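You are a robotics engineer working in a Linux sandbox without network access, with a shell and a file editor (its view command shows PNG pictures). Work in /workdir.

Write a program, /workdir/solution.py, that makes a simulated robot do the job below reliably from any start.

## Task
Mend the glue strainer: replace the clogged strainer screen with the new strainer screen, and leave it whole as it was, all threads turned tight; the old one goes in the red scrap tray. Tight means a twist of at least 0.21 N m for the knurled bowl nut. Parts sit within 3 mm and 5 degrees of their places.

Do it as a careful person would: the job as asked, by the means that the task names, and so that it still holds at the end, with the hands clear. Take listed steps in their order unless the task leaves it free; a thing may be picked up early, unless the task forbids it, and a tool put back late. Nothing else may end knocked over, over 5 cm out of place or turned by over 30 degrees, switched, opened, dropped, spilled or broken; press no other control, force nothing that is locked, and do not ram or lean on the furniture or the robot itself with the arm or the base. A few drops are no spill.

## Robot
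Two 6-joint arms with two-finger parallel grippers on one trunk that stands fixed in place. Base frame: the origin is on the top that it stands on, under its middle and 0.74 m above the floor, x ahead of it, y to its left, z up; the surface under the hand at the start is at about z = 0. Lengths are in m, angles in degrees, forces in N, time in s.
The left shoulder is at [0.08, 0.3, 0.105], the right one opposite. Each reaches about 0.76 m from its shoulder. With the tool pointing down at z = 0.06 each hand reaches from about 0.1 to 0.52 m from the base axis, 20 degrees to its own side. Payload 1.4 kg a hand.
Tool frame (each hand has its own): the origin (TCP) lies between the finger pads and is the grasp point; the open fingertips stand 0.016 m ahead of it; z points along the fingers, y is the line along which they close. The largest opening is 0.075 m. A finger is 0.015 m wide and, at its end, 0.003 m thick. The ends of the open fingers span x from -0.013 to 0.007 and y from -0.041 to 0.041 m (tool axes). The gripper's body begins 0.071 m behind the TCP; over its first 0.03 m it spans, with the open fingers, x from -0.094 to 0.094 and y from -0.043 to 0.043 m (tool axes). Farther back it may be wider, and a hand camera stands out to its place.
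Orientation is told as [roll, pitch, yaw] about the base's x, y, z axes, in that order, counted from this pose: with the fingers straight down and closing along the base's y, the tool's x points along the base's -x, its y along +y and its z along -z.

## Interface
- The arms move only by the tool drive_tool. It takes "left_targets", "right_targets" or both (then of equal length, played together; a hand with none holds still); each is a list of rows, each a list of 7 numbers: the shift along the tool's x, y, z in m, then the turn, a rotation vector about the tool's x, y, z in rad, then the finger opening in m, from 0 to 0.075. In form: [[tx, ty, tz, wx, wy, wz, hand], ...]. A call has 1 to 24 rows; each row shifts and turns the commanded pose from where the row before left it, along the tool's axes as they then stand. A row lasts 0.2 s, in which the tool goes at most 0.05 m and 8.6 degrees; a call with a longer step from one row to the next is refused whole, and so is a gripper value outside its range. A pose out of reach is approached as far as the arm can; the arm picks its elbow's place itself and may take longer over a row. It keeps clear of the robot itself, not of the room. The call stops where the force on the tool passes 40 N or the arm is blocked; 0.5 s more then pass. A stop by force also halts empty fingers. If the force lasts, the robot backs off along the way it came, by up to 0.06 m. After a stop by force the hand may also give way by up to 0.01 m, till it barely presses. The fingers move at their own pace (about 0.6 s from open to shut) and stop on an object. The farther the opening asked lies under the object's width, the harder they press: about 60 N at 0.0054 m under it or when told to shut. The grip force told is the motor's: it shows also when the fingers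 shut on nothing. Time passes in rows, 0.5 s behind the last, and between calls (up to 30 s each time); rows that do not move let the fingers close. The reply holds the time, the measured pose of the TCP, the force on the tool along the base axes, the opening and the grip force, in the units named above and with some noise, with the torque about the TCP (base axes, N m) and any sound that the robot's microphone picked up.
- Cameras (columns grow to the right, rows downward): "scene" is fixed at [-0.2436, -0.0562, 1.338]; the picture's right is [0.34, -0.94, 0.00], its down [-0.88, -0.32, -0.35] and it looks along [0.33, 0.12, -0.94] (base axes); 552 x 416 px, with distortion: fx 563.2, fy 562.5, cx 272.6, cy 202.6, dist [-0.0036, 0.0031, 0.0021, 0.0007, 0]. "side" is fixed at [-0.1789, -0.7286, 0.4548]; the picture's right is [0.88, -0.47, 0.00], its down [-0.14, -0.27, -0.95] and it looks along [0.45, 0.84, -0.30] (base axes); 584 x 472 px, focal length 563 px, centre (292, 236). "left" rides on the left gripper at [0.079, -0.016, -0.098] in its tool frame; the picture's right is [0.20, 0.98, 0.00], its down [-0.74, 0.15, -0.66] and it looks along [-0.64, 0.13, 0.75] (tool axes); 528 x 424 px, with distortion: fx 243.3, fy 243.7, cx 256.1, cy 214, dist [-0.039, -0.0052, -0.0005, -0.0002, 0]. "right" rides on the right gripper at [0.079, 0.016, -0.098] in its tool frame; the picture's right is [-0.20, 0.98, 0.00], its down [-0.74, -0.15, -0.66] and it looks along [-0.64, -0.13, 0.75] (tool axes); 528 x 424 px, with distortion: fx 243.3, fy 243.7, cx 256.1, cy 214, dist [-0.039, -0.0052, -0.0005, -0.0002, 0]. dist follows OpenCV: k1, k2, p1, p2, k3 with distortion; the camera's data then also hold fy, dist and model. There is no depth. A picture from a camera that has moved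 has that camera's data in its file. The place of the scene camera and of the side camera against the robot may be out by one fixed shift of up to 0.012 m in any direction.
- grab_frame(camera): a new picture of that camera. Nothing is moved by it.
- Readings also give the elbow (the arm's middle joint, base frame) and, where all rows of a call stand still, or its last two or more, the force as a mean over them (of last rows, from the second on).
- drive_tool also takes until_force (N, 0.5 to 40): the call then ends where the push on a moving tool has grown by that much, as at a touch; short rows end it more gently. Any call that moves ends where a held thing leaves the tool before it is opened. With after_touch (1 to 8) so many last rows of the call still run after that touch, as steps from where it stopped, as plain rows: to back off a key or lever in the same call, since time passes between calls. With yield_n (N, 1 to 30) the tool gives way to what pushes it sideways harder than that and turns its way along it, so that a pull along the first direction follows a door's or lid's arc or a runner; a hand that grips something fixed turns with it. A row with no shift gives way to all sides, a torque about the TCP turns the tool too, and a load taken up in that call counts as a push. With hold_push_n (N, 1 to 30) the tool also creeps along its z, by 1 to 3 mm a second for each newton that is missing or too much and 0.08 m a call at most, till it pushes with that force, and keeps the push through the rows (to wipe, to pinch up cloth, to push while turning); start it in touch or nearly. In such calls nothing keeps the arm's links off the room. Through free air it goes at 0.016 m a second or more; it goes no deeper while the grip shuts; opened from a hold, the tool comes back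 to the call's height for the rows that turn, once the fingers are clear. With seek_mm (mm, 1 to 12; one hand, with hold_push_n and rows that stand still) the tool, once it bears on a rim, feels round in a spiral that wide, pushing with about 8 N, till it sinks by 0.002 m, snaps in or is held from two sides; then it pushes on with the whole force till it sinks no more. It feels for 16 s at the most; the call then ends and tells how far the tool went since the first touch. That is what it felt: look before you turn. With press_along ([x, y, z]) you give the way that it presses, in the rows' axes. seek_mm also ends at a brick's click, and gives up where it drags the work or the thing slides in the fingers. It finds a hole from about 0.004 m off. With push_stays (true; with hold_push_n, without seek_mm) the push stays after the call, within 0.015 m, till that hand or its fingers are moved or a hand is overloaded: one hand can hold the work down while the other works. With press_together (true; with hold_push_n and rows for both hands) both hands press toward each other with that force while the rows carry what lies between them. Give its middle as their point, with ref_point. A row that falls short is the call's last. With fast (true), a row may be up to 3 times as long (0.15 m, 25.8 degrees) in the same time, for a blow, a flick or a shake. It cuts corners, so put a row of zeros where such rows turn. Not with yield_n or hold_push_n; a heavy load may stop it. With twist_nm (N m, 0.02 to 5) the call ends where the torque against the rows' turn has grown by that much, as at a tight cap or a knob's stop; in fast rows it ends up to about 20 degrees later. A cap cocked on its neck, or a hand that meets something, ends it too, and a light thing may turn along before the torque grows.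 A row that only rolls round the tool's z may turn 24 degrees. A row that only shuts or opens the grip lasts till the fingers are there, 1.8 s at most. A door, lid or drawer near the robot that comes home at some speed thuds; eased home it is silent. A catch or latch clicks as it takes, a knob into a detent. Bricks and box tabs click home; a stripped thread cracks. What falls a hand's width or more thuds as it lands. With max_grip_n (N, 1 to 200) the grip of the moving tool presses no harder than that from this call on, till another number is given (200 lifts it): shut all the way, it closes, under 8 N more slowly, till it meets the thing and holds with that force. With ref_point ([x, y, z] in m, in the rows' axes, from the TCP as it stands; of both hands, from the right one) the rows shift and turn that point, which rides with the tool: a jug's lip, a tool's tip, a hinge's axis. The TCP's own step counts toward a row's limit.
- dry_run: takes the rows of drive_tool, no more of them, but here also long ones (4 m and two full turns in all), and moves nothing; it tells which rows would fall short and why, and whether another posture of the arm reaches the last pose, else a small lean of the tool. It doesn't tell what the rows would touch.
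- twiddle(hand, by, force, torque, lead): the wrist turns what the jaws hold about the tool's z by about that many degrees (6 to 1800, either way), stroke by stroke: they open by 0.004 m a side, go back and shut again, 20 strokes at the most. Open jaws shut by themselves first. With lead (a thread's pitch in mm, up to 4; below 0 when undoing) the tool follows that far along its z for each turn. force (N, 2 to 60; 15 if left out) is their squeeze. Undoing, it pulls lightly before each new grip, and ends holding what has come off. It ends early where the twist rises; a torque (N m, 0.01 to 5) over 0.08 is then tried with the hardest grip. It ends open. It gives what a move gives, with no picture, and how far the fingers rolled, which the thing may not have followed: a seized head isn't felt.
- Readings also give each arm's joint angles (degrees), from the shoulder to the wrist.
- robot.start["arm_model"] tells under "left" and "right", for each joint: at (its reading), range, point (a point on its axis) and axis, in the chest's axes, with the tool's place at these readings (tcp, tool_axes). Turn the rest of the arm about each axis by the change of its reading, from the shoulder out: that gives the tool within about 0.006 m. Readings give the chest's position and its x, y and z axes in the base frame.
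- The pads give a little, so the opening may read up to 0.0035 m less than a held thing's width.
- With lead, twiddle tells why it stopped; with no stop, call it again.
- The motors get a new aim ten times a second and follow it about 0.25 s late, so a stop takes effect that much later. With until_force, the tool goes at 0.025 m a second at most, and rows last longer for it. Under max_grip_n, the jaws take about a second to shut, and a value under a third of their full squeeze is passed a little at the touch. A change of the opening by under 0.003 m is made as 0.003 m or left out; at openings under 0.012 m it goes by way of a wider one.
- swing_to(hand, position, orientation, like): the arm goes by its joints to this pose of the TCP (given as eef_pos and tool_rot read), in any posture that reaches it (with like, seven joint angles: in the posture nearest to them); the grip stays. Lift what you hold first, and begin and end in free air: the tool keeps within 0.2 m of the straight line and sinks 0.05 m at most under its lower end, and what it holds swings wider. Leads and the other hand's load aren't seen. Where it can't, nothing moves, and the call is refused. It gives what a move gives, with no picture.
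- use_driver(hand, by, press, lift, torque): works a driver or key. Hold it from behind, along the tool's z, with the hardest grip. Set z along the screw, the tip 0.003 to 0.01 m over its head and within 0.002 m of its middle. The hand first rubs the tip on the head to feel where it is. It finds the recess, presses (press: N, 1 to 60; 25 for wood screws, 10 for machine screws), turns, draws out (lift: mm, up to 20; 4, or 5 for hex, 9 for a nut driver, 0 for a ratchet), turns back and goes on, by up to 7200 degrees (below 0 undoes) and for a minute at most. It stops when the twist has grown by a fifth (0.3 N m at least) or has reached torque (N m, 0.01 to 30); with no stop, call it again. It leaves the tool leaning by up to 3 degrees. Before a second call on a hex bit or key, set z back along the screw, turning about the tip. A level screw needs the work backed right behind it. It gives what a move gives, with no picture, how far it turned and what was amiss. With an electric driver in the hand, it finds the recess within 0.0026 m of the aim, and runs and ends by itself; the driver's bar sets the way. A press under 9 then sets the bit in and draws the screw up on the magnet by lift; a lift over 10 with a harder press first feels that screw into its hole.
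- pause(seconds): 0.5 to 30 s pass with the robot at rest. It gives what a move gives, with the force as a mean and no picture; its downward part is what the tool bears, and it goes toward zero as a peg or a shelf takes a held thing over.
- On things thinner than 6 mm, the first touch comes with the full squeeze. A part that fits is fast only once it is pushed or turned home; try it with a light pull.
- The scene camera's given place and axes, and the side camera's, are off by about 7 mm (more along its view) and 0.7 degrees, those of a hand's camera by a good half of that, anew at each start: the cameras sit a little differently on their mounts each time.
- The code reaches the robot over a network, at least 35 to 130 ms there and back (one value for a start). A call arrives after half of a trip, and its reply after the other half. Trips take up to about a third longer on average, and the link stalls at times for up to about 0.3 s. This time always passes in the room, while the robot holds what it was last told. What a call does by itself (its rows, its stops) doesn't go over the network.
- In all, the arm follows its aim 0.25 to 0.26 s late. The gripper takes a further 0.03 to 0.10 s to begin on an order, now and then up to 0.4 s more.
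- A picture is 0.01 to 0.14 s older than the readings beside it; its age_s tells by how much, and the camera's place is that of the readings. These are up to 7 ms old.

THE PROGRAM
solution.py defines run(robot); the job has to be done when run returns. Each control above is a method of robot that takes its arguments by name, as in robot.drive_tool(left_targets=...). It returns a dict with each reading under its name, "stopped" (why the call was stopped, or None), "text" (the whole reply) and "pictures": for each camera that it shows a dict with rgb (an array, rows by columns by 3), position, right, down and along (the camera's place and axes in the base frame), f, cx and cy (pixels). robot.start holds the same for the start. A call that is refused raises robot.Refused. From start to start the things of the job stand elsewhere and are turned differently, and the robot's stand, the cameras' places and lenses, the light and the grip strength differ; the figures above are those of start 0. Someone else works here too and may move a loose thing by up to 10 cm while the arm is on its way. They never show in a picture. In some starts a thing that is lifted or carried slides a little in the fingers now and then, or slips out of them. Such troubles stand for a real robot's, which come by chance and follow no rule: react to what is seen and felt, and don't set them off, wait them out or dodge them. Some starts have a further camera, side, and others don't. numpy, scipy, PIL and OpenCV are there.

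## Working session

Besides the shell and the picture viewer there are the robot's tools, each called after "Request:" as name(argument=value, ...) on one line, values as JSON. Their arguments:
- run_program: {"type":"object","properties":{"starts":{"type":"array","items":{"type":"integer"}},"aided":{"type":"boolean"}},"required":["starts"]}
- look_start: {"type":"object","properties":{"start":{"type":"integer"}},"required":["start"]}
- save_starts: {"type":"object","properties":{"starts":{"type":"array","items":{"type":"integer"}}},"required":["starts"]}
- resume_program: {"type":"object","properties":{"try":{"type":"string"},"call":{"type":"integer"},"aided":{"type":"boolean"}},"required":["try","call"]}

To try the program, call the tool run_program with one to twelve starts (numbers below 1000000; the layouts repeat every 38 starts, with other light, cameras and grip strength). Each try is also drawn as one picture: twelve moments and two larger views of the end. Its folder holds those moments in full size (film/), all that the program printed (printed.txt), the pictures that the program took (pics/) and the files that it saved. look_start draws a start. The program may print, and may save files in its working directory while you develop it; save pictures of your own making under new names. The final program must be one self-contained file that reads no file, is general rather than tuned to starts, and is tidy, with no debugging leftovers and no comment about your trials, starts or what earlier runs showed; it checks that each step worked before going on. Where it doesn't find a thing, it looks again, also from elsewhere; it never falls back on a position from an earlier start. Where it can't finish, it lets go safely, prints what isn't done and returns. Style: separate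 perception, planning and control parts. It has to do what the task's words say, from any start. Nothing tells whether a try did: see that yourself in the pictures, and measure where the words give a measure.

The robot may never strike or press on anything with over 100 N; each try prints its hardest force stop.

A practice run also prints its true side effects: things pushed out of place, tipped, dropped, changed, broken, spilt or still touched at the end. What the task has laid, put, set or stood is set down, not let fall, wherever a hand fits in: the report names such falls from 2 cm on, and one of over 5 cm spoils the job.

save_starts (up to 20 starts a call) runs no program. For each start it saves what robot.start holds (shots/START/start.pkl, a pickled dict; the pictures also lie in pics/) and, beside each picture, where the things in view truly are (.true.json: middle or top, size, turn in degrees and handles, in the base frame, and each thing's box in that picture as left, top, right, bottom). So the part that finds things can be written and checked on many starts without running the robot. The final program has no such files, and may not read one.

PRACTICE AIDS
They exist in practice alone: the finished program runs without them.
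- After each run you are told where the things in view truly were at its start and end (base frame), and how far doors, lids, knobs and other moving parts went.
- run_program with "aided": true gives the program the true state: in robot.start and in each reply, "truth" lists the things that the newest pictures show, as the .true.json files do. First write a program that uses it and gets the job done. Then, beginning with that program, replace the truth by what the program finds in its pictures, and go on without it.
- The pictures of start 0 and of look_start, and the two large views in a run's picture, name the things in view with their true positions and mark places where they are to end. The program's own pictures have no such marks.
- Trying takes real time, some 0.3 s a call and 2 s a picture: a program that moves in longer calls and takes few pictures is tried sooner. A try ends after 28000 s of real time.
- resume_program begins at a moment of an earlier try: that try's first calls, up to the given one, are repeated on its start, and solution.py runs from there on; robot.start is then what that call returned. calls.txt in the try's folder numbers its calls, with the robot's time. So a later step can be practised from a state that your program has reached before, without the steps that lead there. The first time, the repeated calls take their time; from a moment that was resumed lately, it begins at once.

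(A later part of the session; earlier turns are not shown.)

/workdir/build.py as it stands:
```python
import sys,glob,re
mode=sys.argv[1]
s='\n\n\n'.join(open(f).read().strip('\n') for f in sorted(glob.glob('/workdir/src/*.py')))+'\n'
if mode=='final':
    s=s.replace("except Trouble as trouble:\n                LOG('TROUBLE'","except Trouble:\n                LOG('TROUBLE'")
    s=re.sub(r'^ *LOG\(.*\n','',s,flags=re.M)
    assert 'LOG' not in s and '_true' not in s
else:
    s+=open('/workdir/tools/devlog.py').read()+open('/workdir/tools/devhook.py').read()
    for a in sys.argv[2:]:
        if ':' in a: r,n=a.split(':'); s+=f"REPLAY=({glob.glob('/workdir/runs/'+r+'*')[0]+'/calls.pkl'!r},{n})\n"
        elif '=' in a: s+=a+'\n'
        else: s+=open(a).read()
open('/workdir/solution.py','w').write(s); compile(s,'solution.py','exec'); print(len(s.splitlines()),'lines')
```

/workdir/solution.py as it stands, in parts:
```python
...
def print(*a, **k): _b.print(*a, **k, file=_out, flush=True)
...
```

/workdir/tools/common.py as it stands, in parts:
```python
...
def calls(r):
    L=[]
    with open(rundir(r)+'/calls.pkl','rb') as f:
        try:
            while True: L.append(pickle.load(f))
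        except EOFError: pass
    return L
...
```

```bash
cd /workdir && cp old/final_a.py solution.py; cat > /tmp/g3.py <<'EOF'
import sys; sys.path.insert(0,'/workdir/tools')
from common import *
for r in sys.argv[1:]:
    L=calls(r); n=0
    for i,(name,kw,rep) in enumerate(L):
        if isinstance(rep,dict):
            k=[k for k in rep if 'out of reach' in k]
            if k:
                n+=1
                if n>5: continue
                s=k[0].split()[0]; o='left' if s=='right' else 'right'
                print(r,i,s,rep[s+'_eef_pos'],np.round(rep[s+'_tool_rot']),np.round(rep[s+'_joint angles']),'other',np.round(rep[o+'_joint angles'])[:4],len(kw[s+'_targets']),str(rep[k[0]])[-110:])
EOF
python /tmp/g3.py 025_start96 025_start99 025_start100; awk '$1>=283 && $1<=300' runs/025_start96/out.txt | grep -E " (grip|travel|TROUBLE) " | cut -c1-150; grep -E " (grip) " runs/025_start99/out.txt | tail -11 | cut -c1-120
```

```text
025_start96 291 left [0.1307, -0.2094, 0.0713] [   0.  -33. -101.] [ 80.  36.   0.  72.  41.  79. -18.] other [-60. -15.   0. 104.] 5 row 4 (row 4: the arm would meet the robot's body; short by 0.009 m and 0.0 degrees)
025_start96 297 left [0.1267, -0.2356, 0.0811] [   1.  -44. -102.] [ 80.  33.   0.  80.  25.  76. -16.] other [-60. -15.   0. 104.] 5 row 3 (row 3: the arm would meet the robot's body; short by 0.009 m and 0.0 degrees)
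025_start96 303 left [0.1259, -0.2374, 0.0794] [   1.  -48. -102.] [ 80.  30.   0.  87.  16.  75. -15.] other [-60. -15.   0. 104.] 5 row 3 (row 3: the arm would meet the robot's body; short by 0.01 m and 0.0 degrees)
025_start96 309 left [0.1324, -0.2118, 0.0712] [   1.  -33. -101.] [ 80.  36.   0.  72.  40.  80. -18.] other [-60. -15.   0. 104.] 5 row 4 (row 4: the arm would meet the robot's body; short by 0.007 m and 0.0 degrees)
025_start96 315 left [0.1285, -0.21, 0.0731] [   0.  -33. -102.] [ 80.  36.   0.  72.  41.  79. -18.] other [-60. -15.   0. 104.] 5 row 4 (row 4: the arm would meet the robot's body; short by 0.009 m and 0.0 degrees)
025_start99 342 right [0.0874, 0.1847, 0.0818] [  3. -30.  70.] [87. 30.  0. 79. 41. 96. 15.] other [-58. -14.   0. 103.] 8 row 1 (row 1: the arm would meet the robot's body; short by 0.007 m and 0.0 degrees)
025_start99 357 right [0.0873, 0.1909, 0.0816] [  4. -36.  70.] [88. 27.  0. 86. 32. 97. 15.] other [-58. -15.   0. 104.] 5 row 4 (row 4: the arm would meet the robot's body; short by 0.004 m and 0.0 degrees)
025_start99 372 right [0.0885, 0.194, 0.0813] [  4. -36.  70.] [88. 27.  0. 85. 33. 97. 15.] other [-58. -14.   0. 103.] 5 row 4 (row 4: the arm would meet the robot's body; short by 0.004 m and 0.0 degrees)
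025_start99 389 right [0.088, 0.1934, 0.0814] [  4. -36.  70.] [88. 27.  0. 86. 32. 97. 15.] other [-58. -15.   0. 103.] 7 row 1 (row 1: the arm would meet the robot's body; short by 0.006 m and 0.0 degrees)
025_start99 404 right [0.0872, 0.1941, 0.0817] [  3. -36.  70.] [88. 27.  0. 85. 33. 97. 15.] other [-58. -15.   0. 104.] 5 row 4 (row 4: the arm would meet the robot's body; short by 0.006 m and 0.0 degrees)
025_start100 417 left [0.0745, 0.1563, 0.0562] [   2.  -13. -141.] [ 87. -32.   0. 142.  60.  81. -53.] other [-58. -15.   0. 103.] 7 row 6 (row 6: the arm would meet the robot's body; short by 0.011 m and 0.0 degrees)
025_start100 430 left [0.07, 0.1556, 0.0369] [ -3. -17. -40.] [ 85. -35.   0. 148.  53. 100.  44.] other [-58. -15.   0. 103.] 4 row 2 (row 2: the arm would meet the robot's body; short by 0.005 m and 0.0 degrees)
025_start100 443 right [0.0767, 0.17, 0.0568] [ -1. -27. 119.] [ 86.  32.   0.  81.  44.  76. -30.] other [-58. -14.   0. 103.] 7 row 6 (row 6: the arm would meet the robot's body; short by 0.008 m and 0.0 degrees)
025_start100 458 left [0.0721, 0.1544, 0.0252] [ -3. -12. -40.] [ 80. -29.   0. 148.  50.  96.  40.] other [-58. -15.   0. 104.] 2 row 1 (row 1: the arm would meet the robot's body; short by 0.003 m and 0.0 degrees)
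025_start100 468 left [0.0797, 0.1607, 0.0632] [   2.  -31. -162.] [  62.  -30.    0.  141.   72.   59. -100.] other [-58. -15.   0. 104.] 7 row 5 (row 5: the arm would meet the robot's body; short by 0.011 m and 0.0 degrees)
284 585.5  93 grip part new screen side left room 0.0016 play 0.004 tilt -90.0 pitch 35.0 heading -15.0423
284 585.5  93 travel right 2 [-58.7 -14.3 104.9  69.6  91.6   1. ] 0.03
287 596.2  94 travel left 4 [ 79.7  35.4  67.3  43.9  78.6 -15.3] 0.03
291 607.9  94 TROUBLE what the left arm was held up: left hand out of reach, approached as far as the arm can
293 609.3  96 grip part new screen side left room -0.0019 play 0.004 tilt 90.0 pitch 45.0 heading -15.9052
294 612.5  97 travel left 3 [ 79.6  32.4  77.   27.7  75.3 -14. ] 0.03
297 617.0  97 TROUBLE what the left arm was held up: left hand out of reach, approached as far as the arm can
299 618.2 100 grip part new screen side left room -0.0008 play 0.004 tilt 90.0 pitch 50.0 heading -16.0894
300 621.5 100 travel left 3 [ 79.1  29.5  84.9  17.7  73.6 -13.2] 0.03
334 665.0 106 grip part retainer side right room 0.0056 play 0.006 tilt -90.0 pitch 30.0 heading -11.424
350 707.3 113 grip part retainer side right room 0.0031 play 0.006 tilt 90.0 pitch 35.0 heading -12.7465
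365 747.9 117 grip part retainer side right room 0.0032 play 0.006 tilt 90.0 pitch 35.0 heading -12.8497
380 788.7 122 grip part retainer side right room 0.0032 play 0.006 tilt 90.0 pitch 35.0 heading -13.0542
397 831.7 128 grip part retainer side right room 0.0032 play 0.006 tilt 90.0 pitch 35.0 heading -12.8281
412 872.0 132 grip part retainer side left room -0.0018 play 0.004 tilt 90.0 pitch -15.0 heading -32.8408
422 890.4 135 grip part retainer side right room -0.0021 play 0.004 tilt 90.0 pitch 50.0 heading -11.1343
438 931.2 139 grip part retainer side right room 0.0033 play 0.006 tilt 90.0 pitch 35.0 heading -13.1564
455 972.8 143 grip part retainer side right room 0.0031 play 0.006 tilt 90.0 pitch 35.0 heading -12.4872
470 1012.4 147 grip part retainer side left room -0.0019 play 0.004 tilt 90.0 pitch -15.0 heading -33.1391
480 1030.6 150 grip part retainer side right room -0.0019 play 0.004 tilt 90.0 pitch 50.0 heading -11.0962
```

```bash
cd /workdir && python tools/brief.py 025 | awk '/start93/,/start96/' | cut -c1-130 | awk 'NR<16 || (NR>15 && NR<48) || /start9/' ; awk '$1>=170 && $1<=184' runs/025_start95/out.txt | grep -v -E " (viewpoints|travel) " | cut -c1-170 | tail -12
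```

```text
== 025_start93 Done 525 977.2 
   122 DROP collar tool [258 110 143] -> [243 68 5] y147 t180
   138 found collar tilt 0 at [242 69 -1] yaw -0 true [243 68 5] y147 t180
   166 DROP bowl tool [210 100 230] -> [174 54 105] y-87 t19
   171 found bowl tilt 0 at [164 44 66 ] yaw -2 true [174 54 105] y-87 t19
   193 DROP bowl tool [284 124 237] -> None
   209 found bowl tilt 90 at [347 -11 0] yaw 73 true None
   273 DROP clogged screen tool [212 -89 140] -> None
   289 found clogged screen tilt 0 at [203 -67 2] yaw -0 true None
   293 !! the clogged screen has been moved < clogged screen into the tray
   354 aside bowl tilt -90 -> -90 pitch 25 at [324 355 0 ]
   367 found bowl tilt -90 at [324 355 -1] yaw -68 true None
   378 aside bowl tilt 90 -> 0 pitch 50 at [324 280 0 ]
== 025_start94 Done 1131 2112.
   155 DROP bowl tool [228 310 220] -> [257 506 28] y-161 t90
   171 found bowl tilt -90 at [254 506 0] yaw 109 true [257 506 28] y-161 t90
   231 DROP new screen tool [198 -18 117] -> [178 9 18] y-146 t90
   248 found new screen tilt 90 at [182 9 -2] yaw 124 true [178 9 18] y-146 t90
   259 aside new screen tilt -90 -> -90 pitch 20 at [114 665 0 ]
   274 found new screen tilt 90 at [113 656 -4 ] yaw 1 true [121 656 17] y-89 t90
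   285 aside new screen tilt 90 -> 5 pitch 55 at [114 665 0 ]
   299 found new screen tilt 0 at [114 668 -4 ] yaw 83 true [120 668 31] y140 t0
   361 aside bowl tilt -90 -> -90 pitch 6 at [174 -9 0 ]
   375 found bowl tilt -90 at [172 -3 -0] yaw 11 true [174 -3 28] y101 t90
   386 aside bowl tilt -90 -> -90 pitch 11 at [249 5 0 ]
   399 found bowl tilt -90 at [244 15 -1 ] yaw 23 true [246 15 28] y113 t90
   410 aside bowl tilt 90 -> 0 pitch 49 at [249 5 0 ]
   437 DROP bowl tool [247 4 153] -> [306 66 28] y13 t90
   454 found bowl tilt 90 at [304 69 -0] yaw 103 true [306 66 28] y13 t90
   469 aside bowl tilt -90 -> -90 pitch 26 at [114 665 0 ]
   484 found bowl tilt -90 at [114 668 -4 ] yaw 161 true [119 669 28] y71 t90
   495 aside bowl tilt 90 -> 0 pitch 48 at [219 -9 0 ]
   524 DROP bowl tool [186 116 236] -> [173 -47 28] y78 t90
   540 found bowl tilt -90 at [174 -45 0] yaw 169 true [173 -47 28] y78 t90
   555 aside bowl tilt 90 -> 90 pitch 25 at [114 665 0 ]
   571 found bowl tilt 90 at [111 667 -4 ] yaw 1 true [117 669 28] y91 t90
   582 aside bowl tilt 90 -> 90 pitch 25 at [114 665 0 ]
   598 found bowl tilt 90 at [110 665 -4 ] yaw 161 true [116 664 28] y-109 t90
   609 aside bowl tilt 90 -> 90 pitch 26 at [114 665 0 ]
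   625 found bowl tilt 90 at [113 664 -4 ] yaw 1 true [118 665 28] y91 t90
   636 aside bowl tilt -90 -> -90 pitch -5 at [219 -9 0 ]
   652 found bowl tilt -90 at [219 -7 0] yaw -162 true [219 -9 28] y108 t90
   663 aside bowl tilt 90 -> 90 pitch 25 at [114 665 0 ]
   679 found bowl tilt 90 at [112 669 -4 ] yaw 161 true [117 669 28] y-109 t90
   690 aside bowl tilt -90 -> -90 pitch -5 at [144 -9 0 ]
   705 found bowl tilt -90 at [142 -4 -0] yaw 26 true [142 -5 28] y-64 t90
   716 aside bowl tilt 90 -> 90 pitch 25 at [114 665 0 ]
== 025_start95 Done 595 1113.5
== 025_start96 ['Stopped: the left arm was held up: left hand out of reach, approached as far as the arm ca'] 346 689.5 
171 363.1  50 strainer sight 0.69 match 0.47 tip [0.5 0.4 1.9]
173 365.0  50 strainer sight 0.96 match 0.63 tip [ 0.4 -1.   0.3]
176 368.5  50 strainer sight 0.53 match 0.47 tip [-1.7 -1.7  2.5]
176 368.5  50 look tool [169.9 142.7 183.5] lag [ 0.7 -2.  -2.9  0.1] F [-0.3 -1.9 -1.3] M [0.03, -0.02, -0.01] op 0.0451
178 370.2  50 strainer sight 0.62 match 0.43 tip [-0.5  1.1  1.2]
178 370.2  50 look tool [170.7 143.  154.9] lag [ 2.1 -2.2  4.   0. ] F [0.7 2.5 2.6] M [-0.09, 0.07, 0.01] op 0.0451
183 377.5  50 TROUBLE what the fingers missed the collar
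```

```bash
cd /workdir && awk '$1>=508 && $1<=518' runs/025_start100/out.txt | grep -v -E " (viewpoints) " | cut -c1-200 | head -14; cat tools/replay.py; cat /tmp/m1.py; python - <<'EOF'
import sys; sys.path.insert(0,'/workdir/tools')
from common import *
L=calls('025_start95')
for i in (181,182,183,305,306,351,352): r=L[i][2]; print(i,r['left_eef_pos'],r['left_opening'],r['left_gripper_force'],r['left_force'],r['stopped'],L[i][1].get('max_grip_n'),L[i][1]['left_targets'][-1][-1] if 'left_targets' in L[i][1] else '', [k for k in r if 'sound' in k or 'hear' in k])
EOF
```

```text
509 963.8 152 look tool [ 243.8 -101.3   41.9] lag [1.3 1.4 0.4 0.1] F [ 0.4 -0.3  1. ] M [0.0, -0.02, 0.0] op 0.052
509 963.8 152 sight scrap tray tilt 0 yaw 91 n 1521 at [ 200.7 -202.4   -3.5] col -0.04 sight 0.88 match 0.60 merit 0.51
509 963.8 152 sight scrap tray tilt 0 yaw 89 n 8046 at [ 200.7 -153.9   -1.7] col 0.28 sight 0.94 match 0.49 merit 0.76
509 963.8 153 sight nut tilt 180 yaw -106 n 507 at [ 241.3 -108.8   -2.7] col 0.73 sight 1.00 match 0.80 merit 1.53
509 963.8 153 sight clogged screen tilt 0 yaw -76 n 507 at [ 198.6 -222.2    0.9] col 0.43 sight 0.62 match 1.00 merit 1.21
514 970.2 153 held nut step [ 0.6  0.3 -1.1  0.1 -0.  -0. ] col 0.52 match 0.60
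514 970.2 153 look tool [242.2 -98.7  95.6] lag [ -1.1   3.5 -12.3   0.1] F [-0.6  1.  -2.7] M [-0.03, -0.04, 0.0] op 0.0309 | load [ 240.4 -104.9   85.3] tilt [ 0.9 -1.3] true [ 238. -104.   87.] y28
514 970.2 153 STEP part nut onto the stud
514 970.2 153 NOTE what aside nut tilt 180 -> -97 pitch -38 at [309.6 389.6   0. ]
514 970.2 153 travel left 4 [-47.8  20.2  99.4  85.8  60.6  47.3] 0.03
517 979.7 154 held nut step [-0.8 -0.  -1.2 -0.  -2.8  0. ] col 0.78 match 0.77
517 979.7 154 look tool [310.6 403.3 113.2] lag [ 2.7  4.7 -1.4 -0.5] F [1.2 0.7 0.5] M [0.03, -0.02, 0.02] op 0.0309 | load [312.  394.9 105.5] tilt [ 0.1 -4.3] true [318. 394. 104.] y-162 t98
517 979.7 154 TROUBLE what the place is not free
518 981.0 154 STEP part nut onto the stud
"""Offline replay of a logged run with the solution it ran with (or the current src); collects hook data."""
import sys,os; sys.path.insert(0,'/workdir/tools')
from common import *
class Done(BaseException): pass
class Robot:
    class Refused(Exception): pass
    def __init__(s,L,upto): s.L=L; s.start=L[0][2]; s.n=0; s.upto=upto
    def __getattr__(s,name):
        def call(**kw):
            s.n+=1
            if s.n>=len(s.L) or s.n>s.upto: raise Done()
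            e=s.L[s.n]; assert e[0]==name,(s.n,e[0],name)
            if isinstance(e[2],str): raise s.Refused(e[2])
            return e[2]
        return call
def replay(run,hook=None,upto=10**9,code=None):
    d=rundir(run); L=calls(run); os.makedirs('/tmp/rp',exist_ok=True); os.chdir('/tmp/rp')
    import re
    text=re.sub(r'^REPLAY=.*\n','',open(code or d+'/solution.py').read(),flags=re.M)
    g={'__name__':'sol'}; import types; m=types.ModuleType('sol'); sys.modules['sol']=m; g=m.__dict__
    exec(compile(text,'solution.py','exec'),g)
    if hook: g['_HOOK'][0]=lambda tag,k: hook(g,g['_R'][0].n,tag,k)
    try: g['run'](Robot(L,upto))
    except Done: pass
    os.chdir('/workdir'); return g
import sys; sys.path.insert(0,'/workdir/tools')
from common import *
L=calls(sys.argv[1]); ims=[]
for n in map(int,sys.argv[2:]):
    e=L[n]; cam=e[1]['camera']; ims.append(lab(e[2]['pictures'][cam]['rgb'],n))
save('m.png',mont(ims,3,528,424))
181 [0.1792, 0.5015, 0.1805] 0.05 0.1 [0.3, -1.0, 0.2] None None  []
182 [0.1792, 0.5015, 0.1805] 0.05 0.1 [-1.3, -1.6, -1.1] None None  []
183 [0.1792, 0.5016, 0.1806] 0.05 0.1 [0.9, -0.2, -0.2] None 35  []
305 [0.1064, 0.5248, 0.1832] 0.0505 0.1 [-0.4, -0.9, -0.9] None None  []
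306 [0.106, 0.5248, 0.183] 0.0505 0.0 [-0.2, -0.8, -0.2] None 25  []
351 [0.0999, 0.5257, 0.1816] 0.0505 0.0 [0.2, -0.7, 0.2] None None  []
352 [0.0999, 0.5258, 0.1816] 0.0505 0.1 [0.1, -1.1, 1.0] None 25  []
```

```bash
cd /workdir && ls && wc -l src/* && diff <(python build.py final >/dev/null 2>&1; cat solution.py) old/final_a.py | head -150; cp old/final_a.py solution.py
```

```text
build.py
exp1.py
exp2.py
exp3.py
exp4.py
exp5.py
exp6.py
exp7.py
exp8.py
exp9.py
old
pics
runs
shots
solution.py
src
start0
tools
view
    28 src/00_head.py
   334 src/10_geometry.py
   272 src/20_vision.py
   214 src/21_things.py
   133 src/22_model.py
   306 src/23_finding.py
   285 src/30_planning.py
   176 src/40_control.py
   777 src/50_task.py
  2525 total
1412c1412
<         Room to the arm itself counts half, joints near their ends as little room, a pose out of reach as -1.
---
>         Joints near their ends count as little room, a pose out of reach as -1.
1420,1422c1420,1421
<             gaps = self.gaps(q)
<             gaps = [gaps[:, 1] / 2, gaps[:, 2:].min(1), 2 * over_top,
<                     ENOUGH + 0.2 * self.slack(q), ENOUGH + 0.05 * (q[:, 2] - STRETCHED)]
---
>             stretch = q[:, 2] - STRETCHED
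>             gaps = [self.gaps(q)[:, 1:].min(1), 2 * over_top, ENOUGH + 0.2 * self.slack(q), ENOUGH + 0.05 * stretch]
1523c1522
<              - np.maximum(onward - 0.39, 0) - 0.4 * np.maximum(0.26 - np.minimum(onward, away), 0))
---
>              - np.maximum(onward - 0.39, 0) - np.maximum(0.19 - onward, 0))
1772,1777d1770
<     tool: np.ndarray    # the hand's pose as it shuts
< 
<     def resembles(self, other):
<         """From 0 to 1, how much this is the same grip at the same place."""
<         difference = step_between(self.tool, other.tool) / np.repeat([0.03, 40 * DEG], 3)
<         return np.exp(-difference @ difference) * (self.arm is other.arm)
1794,1796c1787,1788
<         self.setbacks = 0           # since a part last reached its goal
<         self.grips_tried = []       # likewise
<         self.puts_tried = 0         # since a part was last taken
---
>         self.setbacks = 0           # since a part last reached its goal; they make it try other grips
>         self.random = np.random.default_rng(0)
2065c2057
<                     yield Grip(arm, tilt, in_hand, heading[0], opening, room[0], tool_for(place, heading[0], in_hand))
---
>                     yield Grip(arm, tilt, in_hand, heading[0], opening, room[0])
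2079,2080c2071
<         tries = sum(map(grip.resembles, self.grips_tried))
<         return worth - 0.008 * (grip.arm is not self.arms[0]) - 0.015 * tries ** 2
---
>         return worth - 0.008 * (grip.arm is not self.arms[0]) + self.random.normal() * min(self.setbacks, 3) * 2 * MM
2088d2078
<                 self.grips_tried.append(grip)
2107d2096
<         self.puts_tried = 0
2423c2412
<         part, self.puts_tried = arm.load, self.puts_tried + 1
---
>         part = arm.load
2425c2414
<         if room < ENOUGH or (goal is STUD_SEAT and (self.puts_tried > 2 or not is_firm(part, arm.in_hand))):
---
>         if room < ENOUGH or (goal is STUD_SEAT and not is_firm(part, arm.in_hand)):
2444c2433
<                 self.setbacks, self.grips_tried = 0, []
---
>                 self.setbacks = 0
```

```bash
cd /workdir && cat src/50_task*
```

```text
# ======================================================================================
# Task
# ======================================================================================

ASIDE, SCRAP, STUD_SEAT = "aside", "into the tray", "onto the stud"
MOST_STAGES, MOST_SETBACKS = 100, 10
PRESS = 5 * MM          # how far the command goes beyond a seat; the soft joints make a few newtons of it
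TRIAL_SHIFTS = np.array([(0, 0), (-2, 0), (2, 0), (0, 2), (0, -2), (-4, 0), (4, 0)]) * MM    # along and across the hand
TWIST_STOP, TWIST_PROOF = 0.35, 0.40    # N m; well over what the nut needs, as the joints' friction shows in them


@dataclass
class Grip:
    """A way to take a part."""
    arm: Arm
    tilt: float
    in_hand: np.ndarray
    heading: float
    opening: float
    room: float
    tool: np.ndarray    # the hand's pose as it shuts

    def resembles(self, other):
        """From 0 to 1, how much this is the same grip at the same place."""
        difference = step_between(self.tool, other.tool) / np.repeat([0.03, 40 * DEG], 3)
        return np.exp(-difference @ difference) * (self.arm is other.arm)


class Job:
    def __init__(self, robot):
        self.robot, self.scene = robot, Scene()
        self.arms = [Arm(robot, side) for side in SIDES]    # the one nearer the strainer comes first, once known
        self.cameras = Cameras(robot, self.arms)
        self.at_work = None         # the arm that is not resting
        self.way_back = None        # the pose straight above its hand while that is down among things
        self.calibrated = []
        self.old_screen, *kept = self.scene.stack
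        self.wanted, self.nut = [self.scene.new_screen] + kept, kept[-1]
        self.turns_out = 0.0        # how far the nut has been turned off its seat
        self.tight = False          # whether it has been tightened anew
        self.dropped = set()        # parts that have slipped out and not been taken up since
        self.stack_is_sure = True   # whether nothing has gone wrong since what is on the stud was last checked
        self.setbacks = 0           # since a part last reached its goal
        self.grips_tried = []       # likewise
        self.puts_tried = 0         # since a part was last taken

    # ---- getting about

    def stud(self):
        return place_of(self.scene.frames[STRAINER])

    def other(self, arm):
        return self.arms[1 - self.arms.index(arm)]

    def nearest_arm(self, place):
        return min(self.arms, key=lambda arm: np.linalg.norm(place[:2] - arm.chain.base))

    def space(self, arm, opening, without=(), load=np.empty((0, 4))):
        """Where the arm is free to be while the other one rests."""
        other = self.other(arm)
        solids = arm_capsules(other.model.body, other.at_rest) + [foot_plate(each.chain) for each in self.arms]
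        return Space(arm.model, self.scene.solids(without) + self.scene.unsafe() + solids, opening, load)

    def free_space(self, arm):
        if arm.load is None:
            return self.space(arm, arm.opening())
        return self.space(arm, arm.opening(), load=part_spheres(arm.load, arm.in_hand))

    def travel(self, arm, goal):
        """Go round everything to a posture or a tool pose."""
        space = self.free_space(arm)
        goal = space.chain.solve(goal) if goal.ndim == 2 else goal
        if not np.isfinite(goal).all():
            raise Trouble("a pose is out of reach")
        for margin in (MARGIN, MARGIN / 2, MARGIN / 4):
            route = space.route(arm.joints(), goal, margin)
            if route is not None:
                LOG('travel', arm=arm, route=route, margin=margin)
                return arm.follow(route)
        raise Trouble("there is no free way")

    def come_over(self, arm, tool):
        self.travel(arm, tool)
        self.way_back = tool

    def back_out(self, arm, pace=0.012):
        """Go back up the way the hand came, as far as the arm reaches."""
        if self.way_back is None:
            return
        tools = nudge(arm.tool(), np.outer(np.linspace(1, 0.1, 10), step_between(arm.tool(), self.way_back)))
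        space = self.free_space(arm)
        q = space.chain.solve(tools, arm.joints())
        tools = tools[np.isfinite(q).all(1) & (space.slack(q) > -2 * DEG)]
        if len(tools):
            arm.slide(tools[0], pace)
        self.way_back = None

    def rest(self, arm):
        posture = resting_posture(self.free_space(arm))
        self.travel(arm, posture)
        arm.at_rest = posture

    def employ(self, arm):
        """Make this the arm at work, with the other one resting."""
        other = self.other(arm)
        if self.at_work is arm:
            other.wake(arm.reading)
        if self.at_work is other or place_of(other.tool())[2] < 0.15:
            self.rest(other)
            arm.wake(other.reading)
        self.at_work = arm

    # ---- looking

    def survey(self):
        """Find the things in the first pictures, and again with both arms out of the way."""
        scene, pictures, names = self.scene, self.robot.start["pictures"], self.cameras.fixed_names
        views = [[self.cameras.fixed(name, pictures[name])] for name in names]
        hands = [View(pictures[side]) for side in SIDES]
        self.search(LEAFLET, views + [hands])
        self.search(STRAINER, views)
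        for arm in self.arms:
            arm.wake(self.other(arm).reading)
            self.rest(arm)
        self.at_work = self.arms[-1]
        views = [first + [self.cameras.fixed(name)] for first, name in zip(views, names)]
        for thing in (LEAFLET, STRAINER, TRAY, scene.new_screen):
            self.search(thing, views)
        if STRAINER not in scene.frames:
            self.find(STRAINER, pose())
        scene.pin_strainer(views[0][-1])
        for arm in self.arms:
            arm.model.anchor = scene.frames[STRAINER]
        self.arms = [self.nearest_arm(self.stud()), self.other(self.nearest_arm(self.stud()))]
        self.calibrate(self.arms[0])
        if TRAY not in scene.frames:
            self.find(TRAY, pose())
        if scene.new_screen not in scene.frames:
            scene.doubt(scene.new_screen)

    def search(self, thing, groups):
        """Look for a thing in one group of pictures after the other."""
        return any(self.scene.search(views, thing) for views in groups)

    def calibrate(self, arm):
        """Learn how the arm truly stands, from its camera's view of its fingers and of the strainer."""
        self.employ(arm)
        if arm in self.calibrated:
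            return
        points = self.stud() + np.outer([0.0, 0.15], UP)
        tried, good = [], 0
        while good < 6:
            if len(tried) == 12:
                raise Trouble(f"the {arm.side} hand's camera does not make out the strainer")
            self.travel(arm, self.viewpoint(arm, points, MARGIN if good else 0.05, tried))
            for opening in () if tried else (FULL_OPENING, 0.045, 0.025, FULL_OPENING):
                arm.set_jaws(opening)
                learn_fingers(arm.model, self.cameras.bare(arm), arm.opening())
            tried.append(arm.joints())
            good += learn_strainer(arm.model, self.cameras.hand(arm), arm.read, self.scene.stack)
        self.calibrated.append(arm)

    def viewpoint(self, arm, points, margin, tried=(), hiders=(), unlike=np.inf):
        """A posture from which the hand sees the points: a near one, that differs from those tried by `unlike`."""
        for share in (1, 0.7):
            postures = viewpoints(self.free_space(arm), points, share * margin, hiders)
            if len(postures):
                effort = np.linalg.norm(postures - arm.joints(), axis=1)
                novelty = np.linalg.norm(postures[:, None] - tried, axis=2).min(1) if tried else 0
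                LOG('viewpoints', n=len(postures))
                return postures[(np.minimum(novelty, unlike) - 0.2 * effort).argmax()]
        raise Trouble("there is no place to look from")

    def loose_things(self):
        return [thing for thing in self.scene.frames if thing is not STRAINER and self.scene.knows(thing)]

    def watch(self):
        """See from the scene camera whether someone has moved something. Returns the things that show."""
        view, frames, seen = self.cameras.fixed("scene"), self.scene.frames, []
        for thing in self.loose_things():
            was = frames[thing]
            seen += [thing] * self.scene.track(view, thing)
            if apart(frames[thing], was) < 12 * MM:
                frames[thing] = was
        return seen

    def look(self, arm, at_stud=False):
        """Take a picture with the hand; learn from it how the load sits and where the stud is."""
        view = self.cameras.hand(arm)
        if arm.load is not None:
            self.check_load(arm, view)
        if at_stud:
            learn_strainer(arm.model, view, arm.read, self.scene.stack)
        LOG('look', arm=arm, view=view, job=self)
        return view

    def check_load(self, arm, view):
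        if not arm.holds(arm.load):
            raise Trouble(f"the {arm.load.name} has slipped out of the fingers")
        camera, view.frame = view.frame, arm.model.true_mount()
        sighting = sight_in_hand(view, arm.load, arm.in_hand, GRIP_POINT)
        LOG('held', before=arm.in_hand, best=sighting)
        if sighting.matched > 0.5:
            arm.in_hand = sighting.frame
        view.leave_out(arm.load.body[0].moved(arm.in_hand).corners())
        view.frame = camera

    def look_down(self, arm):
        """Bring up to date where the things round the hand are. Returns those seen, and those missed."""
        view, scene = self.look(arm), self.scene
        near = [thing for thing in self.loose_things()
                if thing is not LEAFLET and apart(scene.frames[thing], arm.tool()) < 0.2]
        seen = [thing for thing in near if scene.track(view, thing)]
        return seen, [thing for thing in near if thing not in seen and not scene.hides(view, thing)]

    def look_at(self, frame, tried=()):
        """Take a picture of what is round a spot on the top, with a hand in a posture unlike those tried."""
        arm, spot = self.at_work, place_of(frame) + 0.02 * UP
        if arm.load is None and np.linalg.norm(spot[:2] - arm.chain.base) > 0.45:
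            arm = self.nearest_arm(spot)
        if self.calibrated:
            self.calibrate(arm)
        self.employ(arm)
        points = spot + np.vstack([np.outer([0, 0.065], UP), ring(0.04, -0.02)])
        margin, hiders = MARGIN if self.calibrated else 0.05, self.scene.solids(self.scene.fallen)
        self.travel(arm, self.viewpoint(arm, points, margin, tried, hiders, 70 * DEG))
        return self.look(arm)

    def pose_on_stud(self, part):
        """How a part sits on the stud as seen from two sides, or None if it is not there."""
        arm, tried, views = self.arms[0], [], []
        self.calibrate(arm)
        for _ in range(2):
            self.travel(arm, self.viewpoint(arm, self.stud() + np.outer([0.0, 0.15], UP), MARGIN, tried))
            tried.append(arm.joints())
            views.append(self.look(arm, at_stud=True))
        return self.scene.pose_on_stud(views, part)

    def find(self, thing, start):
        """Look for a thing with the hands: where the fixed cameras see something like it, then all round `start`."""
        scene = self.scene
        scene.remove(thing)
        self.rest(self.at_work)
        hints = [sighting for name in self.cameras.fixed_names
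                 for sighting in scene.sightings_anywhere(self.cameras.fixed(name), thing) if sighting.merit() > 0.9]
        hints.sort(key=Sighting.merit, reverse=True)
        spots = grid((0.0, 0.45), (-0.5, 0.51), 0.05)
        spots = spots[np.min([solid.distance(place_of(spots)) for solid in scene.solids()], 0) > 0.02]
        spots = [hint.frame for hint in hints] + sorted(spots, key=partial(apart, start))
        while spots:
            spot = spots.pop(0)
            with suppress(Trouble):
                if scene.search([self.look_at(spot)], thing) and self.confirm(thing):
                    return
                spots = [other for other in spots if apart(other, spot) > 0.08]
            scene.remove(thing)
        self.setbacks += MOST_SETBACKS // 3
        raise Trouble(f"the {thing.name} is nowhere to be seen")

    def confirm(self, thing):
        """Whether a thing shows when the hand looks straight at it; a fallen part has to from three sides."""
        scene, tried, misses = self.scene, [], 0
        if thing in scene.fallen:
            scene.doubt(thing)
        while misses < 2 and len(tried) < 7:
            view = self.look_at(scene.frames[thing], tried)
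            tried.append(self.at_work.joints())
            if not scene.track(view, thing):
                misses += 1
            elif thing not in scene.fallen or len(scene.fallen[thing]) == 3:
                return True
        return False

    def recover(self, part):
        """Find out where and how a part rests that is lost or in doubt."""
        scene, start = self.scene, self.at_work.tool()
        if part not in scene.frames or not self.confirm(part):
            scene.remove(part)
            frame = self.pose_on_stud(part) if len(scene.stack) <= self.level(part) else None
            if frame is None:
                self.find(part, start)
            else:
                part.tilt, scene.unseated[part], self.stack_is_sure = STANDING, frame, True
                scene.stack.append(part)
        LOG('NOTE', what=f'found {part.name} tilt {part.tilt / DEG} at {place_of(self.scene.frame(part)) * 1e3} yaw {yaw_of(self.scene.frame(part)) / DEG:.0f} true {_true(part.name)}')
        del scene.fallen[part]

    # ---- taking hold

    def goal_place(self, part, goal):
        if goal is SCRAP:
            return place_of(self.scene.frames[TRAY]) + TRAY_FLOOR * UP
        return self.stud() + part.seat * UP

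    def work_space(self, arm, part, on_stud, opening=None):
        """Where the hand is free to be while it takes a part or puts it down."""
        return self.space(arm, opening or opening_for(part), [part] + self.scene.stack * on_stud)

    def heading_at(self, arm, part, in_hand, goal):
        """The best heading for putting a part at its goal, and the room that it leaves."""
        place, on_stud = self.goal_place(part, goal)[None], goal is STUD_SEAT
        if on_stud and (part.tilt != STANDING or not sees_stud(pitch_of(in_hand), 4 * DEG)):
            return 0.0, -1.0
        headings, room = best_headings(self.work_space(arm, part, on_stud), place, in_hand, hover_height(on_stud),
                                       arm.chain.bearing(place)[:, None] + HEADINGS)
        return headings[0], room[0]

    def grips(self, part, play):
        """For each arm and lean, the grip on a part that leaves most room."""
        askew, on_stud, opening = self.scene.askew(part), part in self.scene.stack, opening_for(part, play)
        frame = inverse(askew) @ self.scene.frame(part)
< truncated lines 312-463 >
..._hand))
        seen, _ = self.look_down(arm)
        if in_tray:
            if TRAY not in seen:
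                self.way_back = None
                self.find(TRAY, arm.tool())
            if TRAY not in seen or np.linalg.norm(self.goal_place(part, SCRAP) - place) > 0.02:
                raise Trouble("the tray is not where it was")
            place = self.goal_place(part, SCRAP)
        space = self.space(arm, opening_for(part), load=part_spheres(part, arm.in_hand))
        if space.room(tool_for(place, heading, arm.in_hand)[None]) < (0 if in_tray else ENOUGH):
            raise Trouble("the place is not free")
        self.lower(arm, place, heading)
        scene.frames[part] = level_pose(*arm.load_frame()[:2, 3], heading, place[2])
        self.let_go(arm)
        self.way_back = raised(arm.tool(), clear_height(part, arm.in_hand))
        tipped, part.tilt = part.tilt != STANDING, resting_tilt(part.tilt)
        self.back_out(arm)
        if part in self.look_down(arm)[1] or tipped:
            scene.doubt(part)

    def put_aside(self, arm, goal=ASIDE):
        """Let the load wait on the top, on its way to a goal; nearer to standing if it is not and the grip allows."""
        part, target = arm.load, self.goal_place(arm.load, goal)
        tilts = [righter_tilt(part, arm.in_hand, spare) for spare in np.arange(0, 20, 4) * DEG] + [part.tilt]
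        for tilt in dict.fromkeys(tilt for tilt in tilts if tilt is not None):
            held, in_hand = part.tilted(tilt), retilted(part, arm.in_hand, tilt)
            space = self.space(arm, opening_for(part), load=part_spheres(held, in_hand))
            found = parking_place(space, self.scene.bare_places(), held, in_hand, target,
                                  self.nearest_arm(target).chain.base)
            if found is not None:
                LOG('NOTE', what=f'aside {part.name} tilt {part.tilt / DEG:.0f} -> {tilt / DEG:.0f} pitch {pitch_of(in_hand) / DEG:.0f} at {found[0] * 1e3}') if part.tilt or tilt else None
                part.tilt, arm.in_hand = tilt, in_hand
                return self.set_down(arm, *found)
        raise Trouble(f"there is no place for the {part.name}")

    def over_stud(self, arm, heading, height, aside=(0, 0)):
        """The tool pose that holds the load on the stud's axis with its underside at a height."""
        return tool_for(self.stud() + [*aside, height], heading, arm.in_hand)

    def load_height(self, arm):
        return place_of(arm.load_frame())[2]

    def take_aim(self, arm):
        """Look at the load and the stud."""
        self.look(arm, at_stud=True)
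        if not is_firm(arm.load, arm.in_hand):
            raise Trouble(f"the {arm.load.name} has slid in the fingers")

    def thread_on(self, arm, heading, rest):
        """Bring the load over the stud and down to the height `rest`, or at least past its entry."""
        part = arm.load
        self.come_over(arm, self.over_stud(arm, heading, hover_height(True)))
        self.take_aim(arm)
        arm.settle(self.over_stud(arm, heading, hover_height(True)), 1.5 * MM)
        for along, across in TRIAL_SHIFTS:
            aside = (turn(heading * UP) @ [along, across, 0])[:2]
            if part.entry < STUD_TOP:
                arm.slide(self.over_stud(arm, heading, part.entry + 12 * MM), 0.008)
                self.take_aim(arm)
            for height in (8, 5.5, 3):
                arm.close_in(self.over_stud(arm, heading, part.entry + height * MM, aside))
                if height == 8:
                    self.take_aim(arm)
            if self.load_height(arm) > part.entry + 8 * MM:
                raise Trouble(f"the {part.name} meets something too early")
            LOG('entry', arm=arm, job=self)
            arm.close_in(self.over_stud(arm, heading, max(part.entry - 9 * MM, rest - PRESS), aside), 0.003)
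            LOG('entered', arm=arm, job=self)
            if self.load_height(arm) < max(part.entry - 5 * MM, rest + 2 * MM):
                return
            LOG('NOTE', what='did not enter')
            arm.slide(self.over_stud(arm, heading, part.entry + 12 * MM))
        raise Trouble(f"the {part.name} does not go onto the stud")

    def put_on_stud(self, arm, heading):
        part = arm.load
        if part is self.nut:
            self.start_thread(arm, heading)
        else:
            self.thread_on(arm, heading, part.seat)
            arm.slide(self.over_stud(arm, heading, part.seat - PRESS), 0.005)
            self.look(arm)
            LOG('seated', arm=arm, job=self)
            if self.load_height(arm) > part.seat + 3 * MM:
                raise Trouble(f"the {part.name} does not go down to its seat")
        self.let_go(arm)
        self.scene.stack.append(part)

    # ---- the nut

    def nut_height(self):
        return self.nut.seat + THREAD_PITCH * np.clip(self.turns_out, 0, THREAD_TURNS)

    def stroke(self, arm, in_hand, start, end, press=0.0, **options):
        """Turn the hand round the stud from one heading to another, along the thread if it holds the nut."""
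        u = np.linspace(0, 1, int(abs(end - start) / (7.8 * DEG)) + 2)[1:]
        before = self.nut_height()
        self.turns_out += (end - start) / (2 * np.pi) * (arm.load is not None)
        heights = before + (self.nut_height() - before) * u - press
        return arm.sweep(tool_for(self.stud() + np.outer(heights, UP), start + (end - start) * u, in_hand), **options)

    def hand_heading(self, arm, near):
        return near + wrap(yaw_of(arm.tool()) + np.pi - near)

    def regrip(self, arm, in_hand, start, end):
        """Open, turn the hand back and shut it on the nut again."""
        arm.set_jaws(opening_for(self.nut))
        arm.load = None
        hindrance = self.stroke(arm, in_hand, start, end)
        if hindrance:
            raise Trouble(f"the hand was held up: {hindrance}")
        place = self.stud() + self.nut_height() * UP
        arm.settle(tool_for(place, end, in_hand), 1.5 * MM, 2)
        self.shut_on(arm, self.nut, pose(place))

    def lifts(self, arm, in_hand, heading):
        """Whether the nut follows a light pull."""
        before, place = self.load_height(arm), self.stud() + self.nut_height() * UP
        arm.slide(tool_for(place + 9 * MM * UP, heading, in_hand), 0.004)
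        LOG('pull', rise=self.load_height(arm) - before, arm=arm)
        if self.load_height(arm) - before > 4 * MM:
            return True
        arm.slide(tool_for(place, heading, in_hand))
        return False

    def strokes(self, arm, in_hand, middle):
        first, last = stroke_headings(self.work_space(arm, self.nut, True), self.stud(), self.nut, in_hand, middle)
        LOG('strokes', first=(first - middle) / DEG, last=(last - middle) / DEG)
        if last - first < 40 * DEG:
            raise Trouble("there is no room to turn the nut")
        return first, last

    def reach_nut(self, grip):
        grip.arm.slide(tool_for(self.stud() + self.nut_height() * UP, grip.heading, grip.in_hand))
        self.look(grip.arm, at_stud=True)
        return self.strokes(grip.arm, grip.in_hand, grip.heading)

    def unscrew(self, grip):
        arm, in_hand, heading = grip.arm, grip.in_hand, grip.heading
        first, last = self.reach_nut(grip)
        if self.turns_out > THREAD_TURNS - 0.5:
            self.regrip(arm, in_hand, heading, heading)
            if self.lifts(arm, in_hand, heading):
                return
        while self.turns_out < 2 * THREAD_TURNS:
            self.regrip(arm, in_hand, heading, first)
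            heading = first
            for end in [grip.heading, last] if self.turns_out > THREAD_TURNS - 0.5 else [last]:
                hindrance = self.stroke(arm, in_hand, heading, end)
                LOG('undo', turns=self.turns_out, arm=arm, stop=hindrance)
                if hindrance:
                    raise Trouble(f"the nut does not turn: {hindrance}")
                heading = end
                if end == grip.heading and self.lifts(arm, in_hand, heading):
                    return
        raise Trouble("the nut does not come off")

    def start_thread(self, arm, heading):
        """Set the nut on the stud and turn it till the thread holds it."""
        self.turns_out = THREAD_TURNS
        first, _ = self.strokes(arm, arm.in_hand, heading)
        self.thread_on(arm, heading, self.nut_height())
        end = max(first + 10 * DEG, heading - 70 * DEG)
        self.stroke(arm, arm.in_hand, heading, end, 4 * MM, twist_nm=TWIST_STOP)
        LOG('screw', turns=self.turns_out, arm=arm)
        if self.lifts(arm, arm.in_hand, self.hand_heading(arm, end)):
            self.back_out(arm)
            self.put_aside(arm, STUD_SEAT)
            self.scene.doubt(self.nut)
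            raise Trouble("the thread does not take the nut")

    def is_tight(self, arm):
        """Whether the nut stands the twist that it has to."""
        return any(arm.twist(-1.5 * DEG) > TWIST_PROOF for _ in range(8))

    def tighten(self):
        grip = self.choose_grip(self.nut, ASIDE)
        arm, in_hand, heading = grip.arm, grip.in_hand, grip.heading
        self.calibrate(arm)
        arm.set_jaws(grip.opening)
        self.come_over(arm, tool_for(self.stud() + (hover_height(True) + 0.012) * UP, heading, in_hand))
        self.look(arm, at_stud=True)
        first, last = self.reach_nut(grip)
        while self.turns_out > -THREAD_TURNS:
            self.regrip(arm, in_hand, heading, last)
            hindrance = self.stroke(arm, in_hand, last, first, 3 * MM, twist_nm=TWIST_STOP)
            LOG('screw', turns=self.turns_out, arm=arm, stop=hindrance)
            if hindrance and self.is_tight(arm):
                LOG('tight', arm=arm)
                self.let_go(arm)
                if self.turns_out > THREAD_TURNS / 3:
                    self.scene.unseated[self.nut] = raised(self.scene.frames[STRAINER], self.nut_height())
                    raise Trouble("the nut has jammed above its seat")
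                self.tight = True
                return
            heading = self.hand_heading(arm, (first + last) / 2)
            self.turns_out += (heading - first) / (2 * np.pi)
        raise Trouble("the nut does not come tight")

    # ---- the order of the work

    def level(self, part):
        """How many parts belong below it on the stud."""
        return 0 if part is self.old_screen else self.wanted.index(part)

    def next_part(self):
        """The part that has to be dealt with next, or None if all are where they belong."""
        scene, old = self.scene, self.old_screen
        if self.at_work.load is not None:
            return self.at_work.load
        if scene.fallen:
            return next(iter(scene.fallen))
        if scene.unseated or scene.stack != self.wanted[:len(scene.stack)]:
            return scene.stack[-1]
        if (not scene.in_tray(old) or old in self.dropped) and self.goal_of(old) is SCRAP:
            return old
        return next((part for part in self.wanted if part not in scene.stack), None)

    def goal_of(self, part):
        if part is self.old_screen:
            return ASIDE if any(map(self.scene.in_tray, self.wanted)) else SCRAP
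        below = [other for other in self.scene.stack if other is not part]
        return STUD_SEAT if below == self.wanted[:self.level(part)] else ASIDE

    def put(self, arm, goal):
        """Put the load at its goal, or where it can be taken with a better grip. Returns whether it got there."""
        part, self.puts_tried = arm.load, self.puts_tried + 1
        heading, room = (None, -1) if goal is ASIDE else self.heading_at(arm, part, arm.in_hand, goal)
        if room < ENOUGH or (goal is STUD_SEAT and (self.puts_tried > 2 or not is_firm(part, arm.in_hand))):
            self.put_aside(arm, goal)
            return goal is ASIDE
        if goal is SCRAP:
            self.set_down(arm, self.goal_place(part, SCRAP), heading, in_tray=True)
        else:
            self.put_on_stud(arm, heading)
        return True

    def advance(self):
        """Do the next stage of the work."""
        part, scene = self.next_part(), self.scene
        LOG('STEP', part=part and (part.name + ' ' + self.goal_of(part)))
        if part is None:
            self.tighten()
            self.leave()
            if self.old_screen not in self.watch():
                scene.doubt(self.old_screen)
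        elif part is self.at_work.load:
            if self.put(self.at_work, self.goal_of(part)):
                self.setbacks, self.grips_tried = 0, []
        elif not scene.knows(part):
            self.recover(part)
        elif not self.stack_is_sure:
            self.check_stack()
        else:
            self.take(part, self.goal_of(part))

    def come_clear(self):
        """Bring the hand up from among the things, open unless it carries a part."""
        arm = self.at_work
        if arm.load is not None and arm.load not in self.scene.stack and not arm.holds(arm.load):
            LOG('DROP', part=arm.load, arm=arm)
            self.scene.lose(arm.load)
            self.dropped.add(arm.load)
            arm.load = None
        if arm.load in self.scene.stack or (arm.load is None and arm.jaws == 0):
            arm.set_jaws(max(arm.opening() + 0.015, 0.05))
            arm.load = None
        self.back_out(arm)

    def undone(self):
        """What is left of the job."""
        left = [] if self.scene.in_tray(self.old_screen) else ["the clogged screen is not in the scrap tray"]
        left += [f"the {part.name} is not in its place" for part in self.wanted
                 if part not in self.scene.stack or part in self.scene.unseated]
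        return left + ([] if self.tight else ["the nut has not been tightened"])

    def work(self):
        self.survey()
        for _ in range(MOST_STAGES):
            if not self.undone():
                return
            try:
                self.advance()
            except Trouble as trouble:
                LOG('TROUBLE', what=str(trouble))
                self.setbacks, self.stack_is_sure = self.setbacks + 1, False
                if self.setbacks > MOST_SETBACKS:
                    raise
            with suppress(Trouble):
                self.come_clear()
        raise Trouble("the work does not get on")

    def leave(self):
        """Put down what is held, and take the hands away."""
        arm = self.at_work
        for _ in range(3 if arm else 0):
            with suppress(Trouble):
                self.come_clear()
                if arm.load is not None:
                    self.put_aside(arm)
                return self.rest(arm)

    def run(self):
        try:
            self.work()
            print("Done: the strainer has its new screen and is tight; the old screen is in the tray.")
        except Trouble as trouble:
            print(f"Stopped: {trouble}. Not done:", "; ".join(self.undone()))
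        finally:
            self.leave()


def run(robot):
    Job(robot).run()
```

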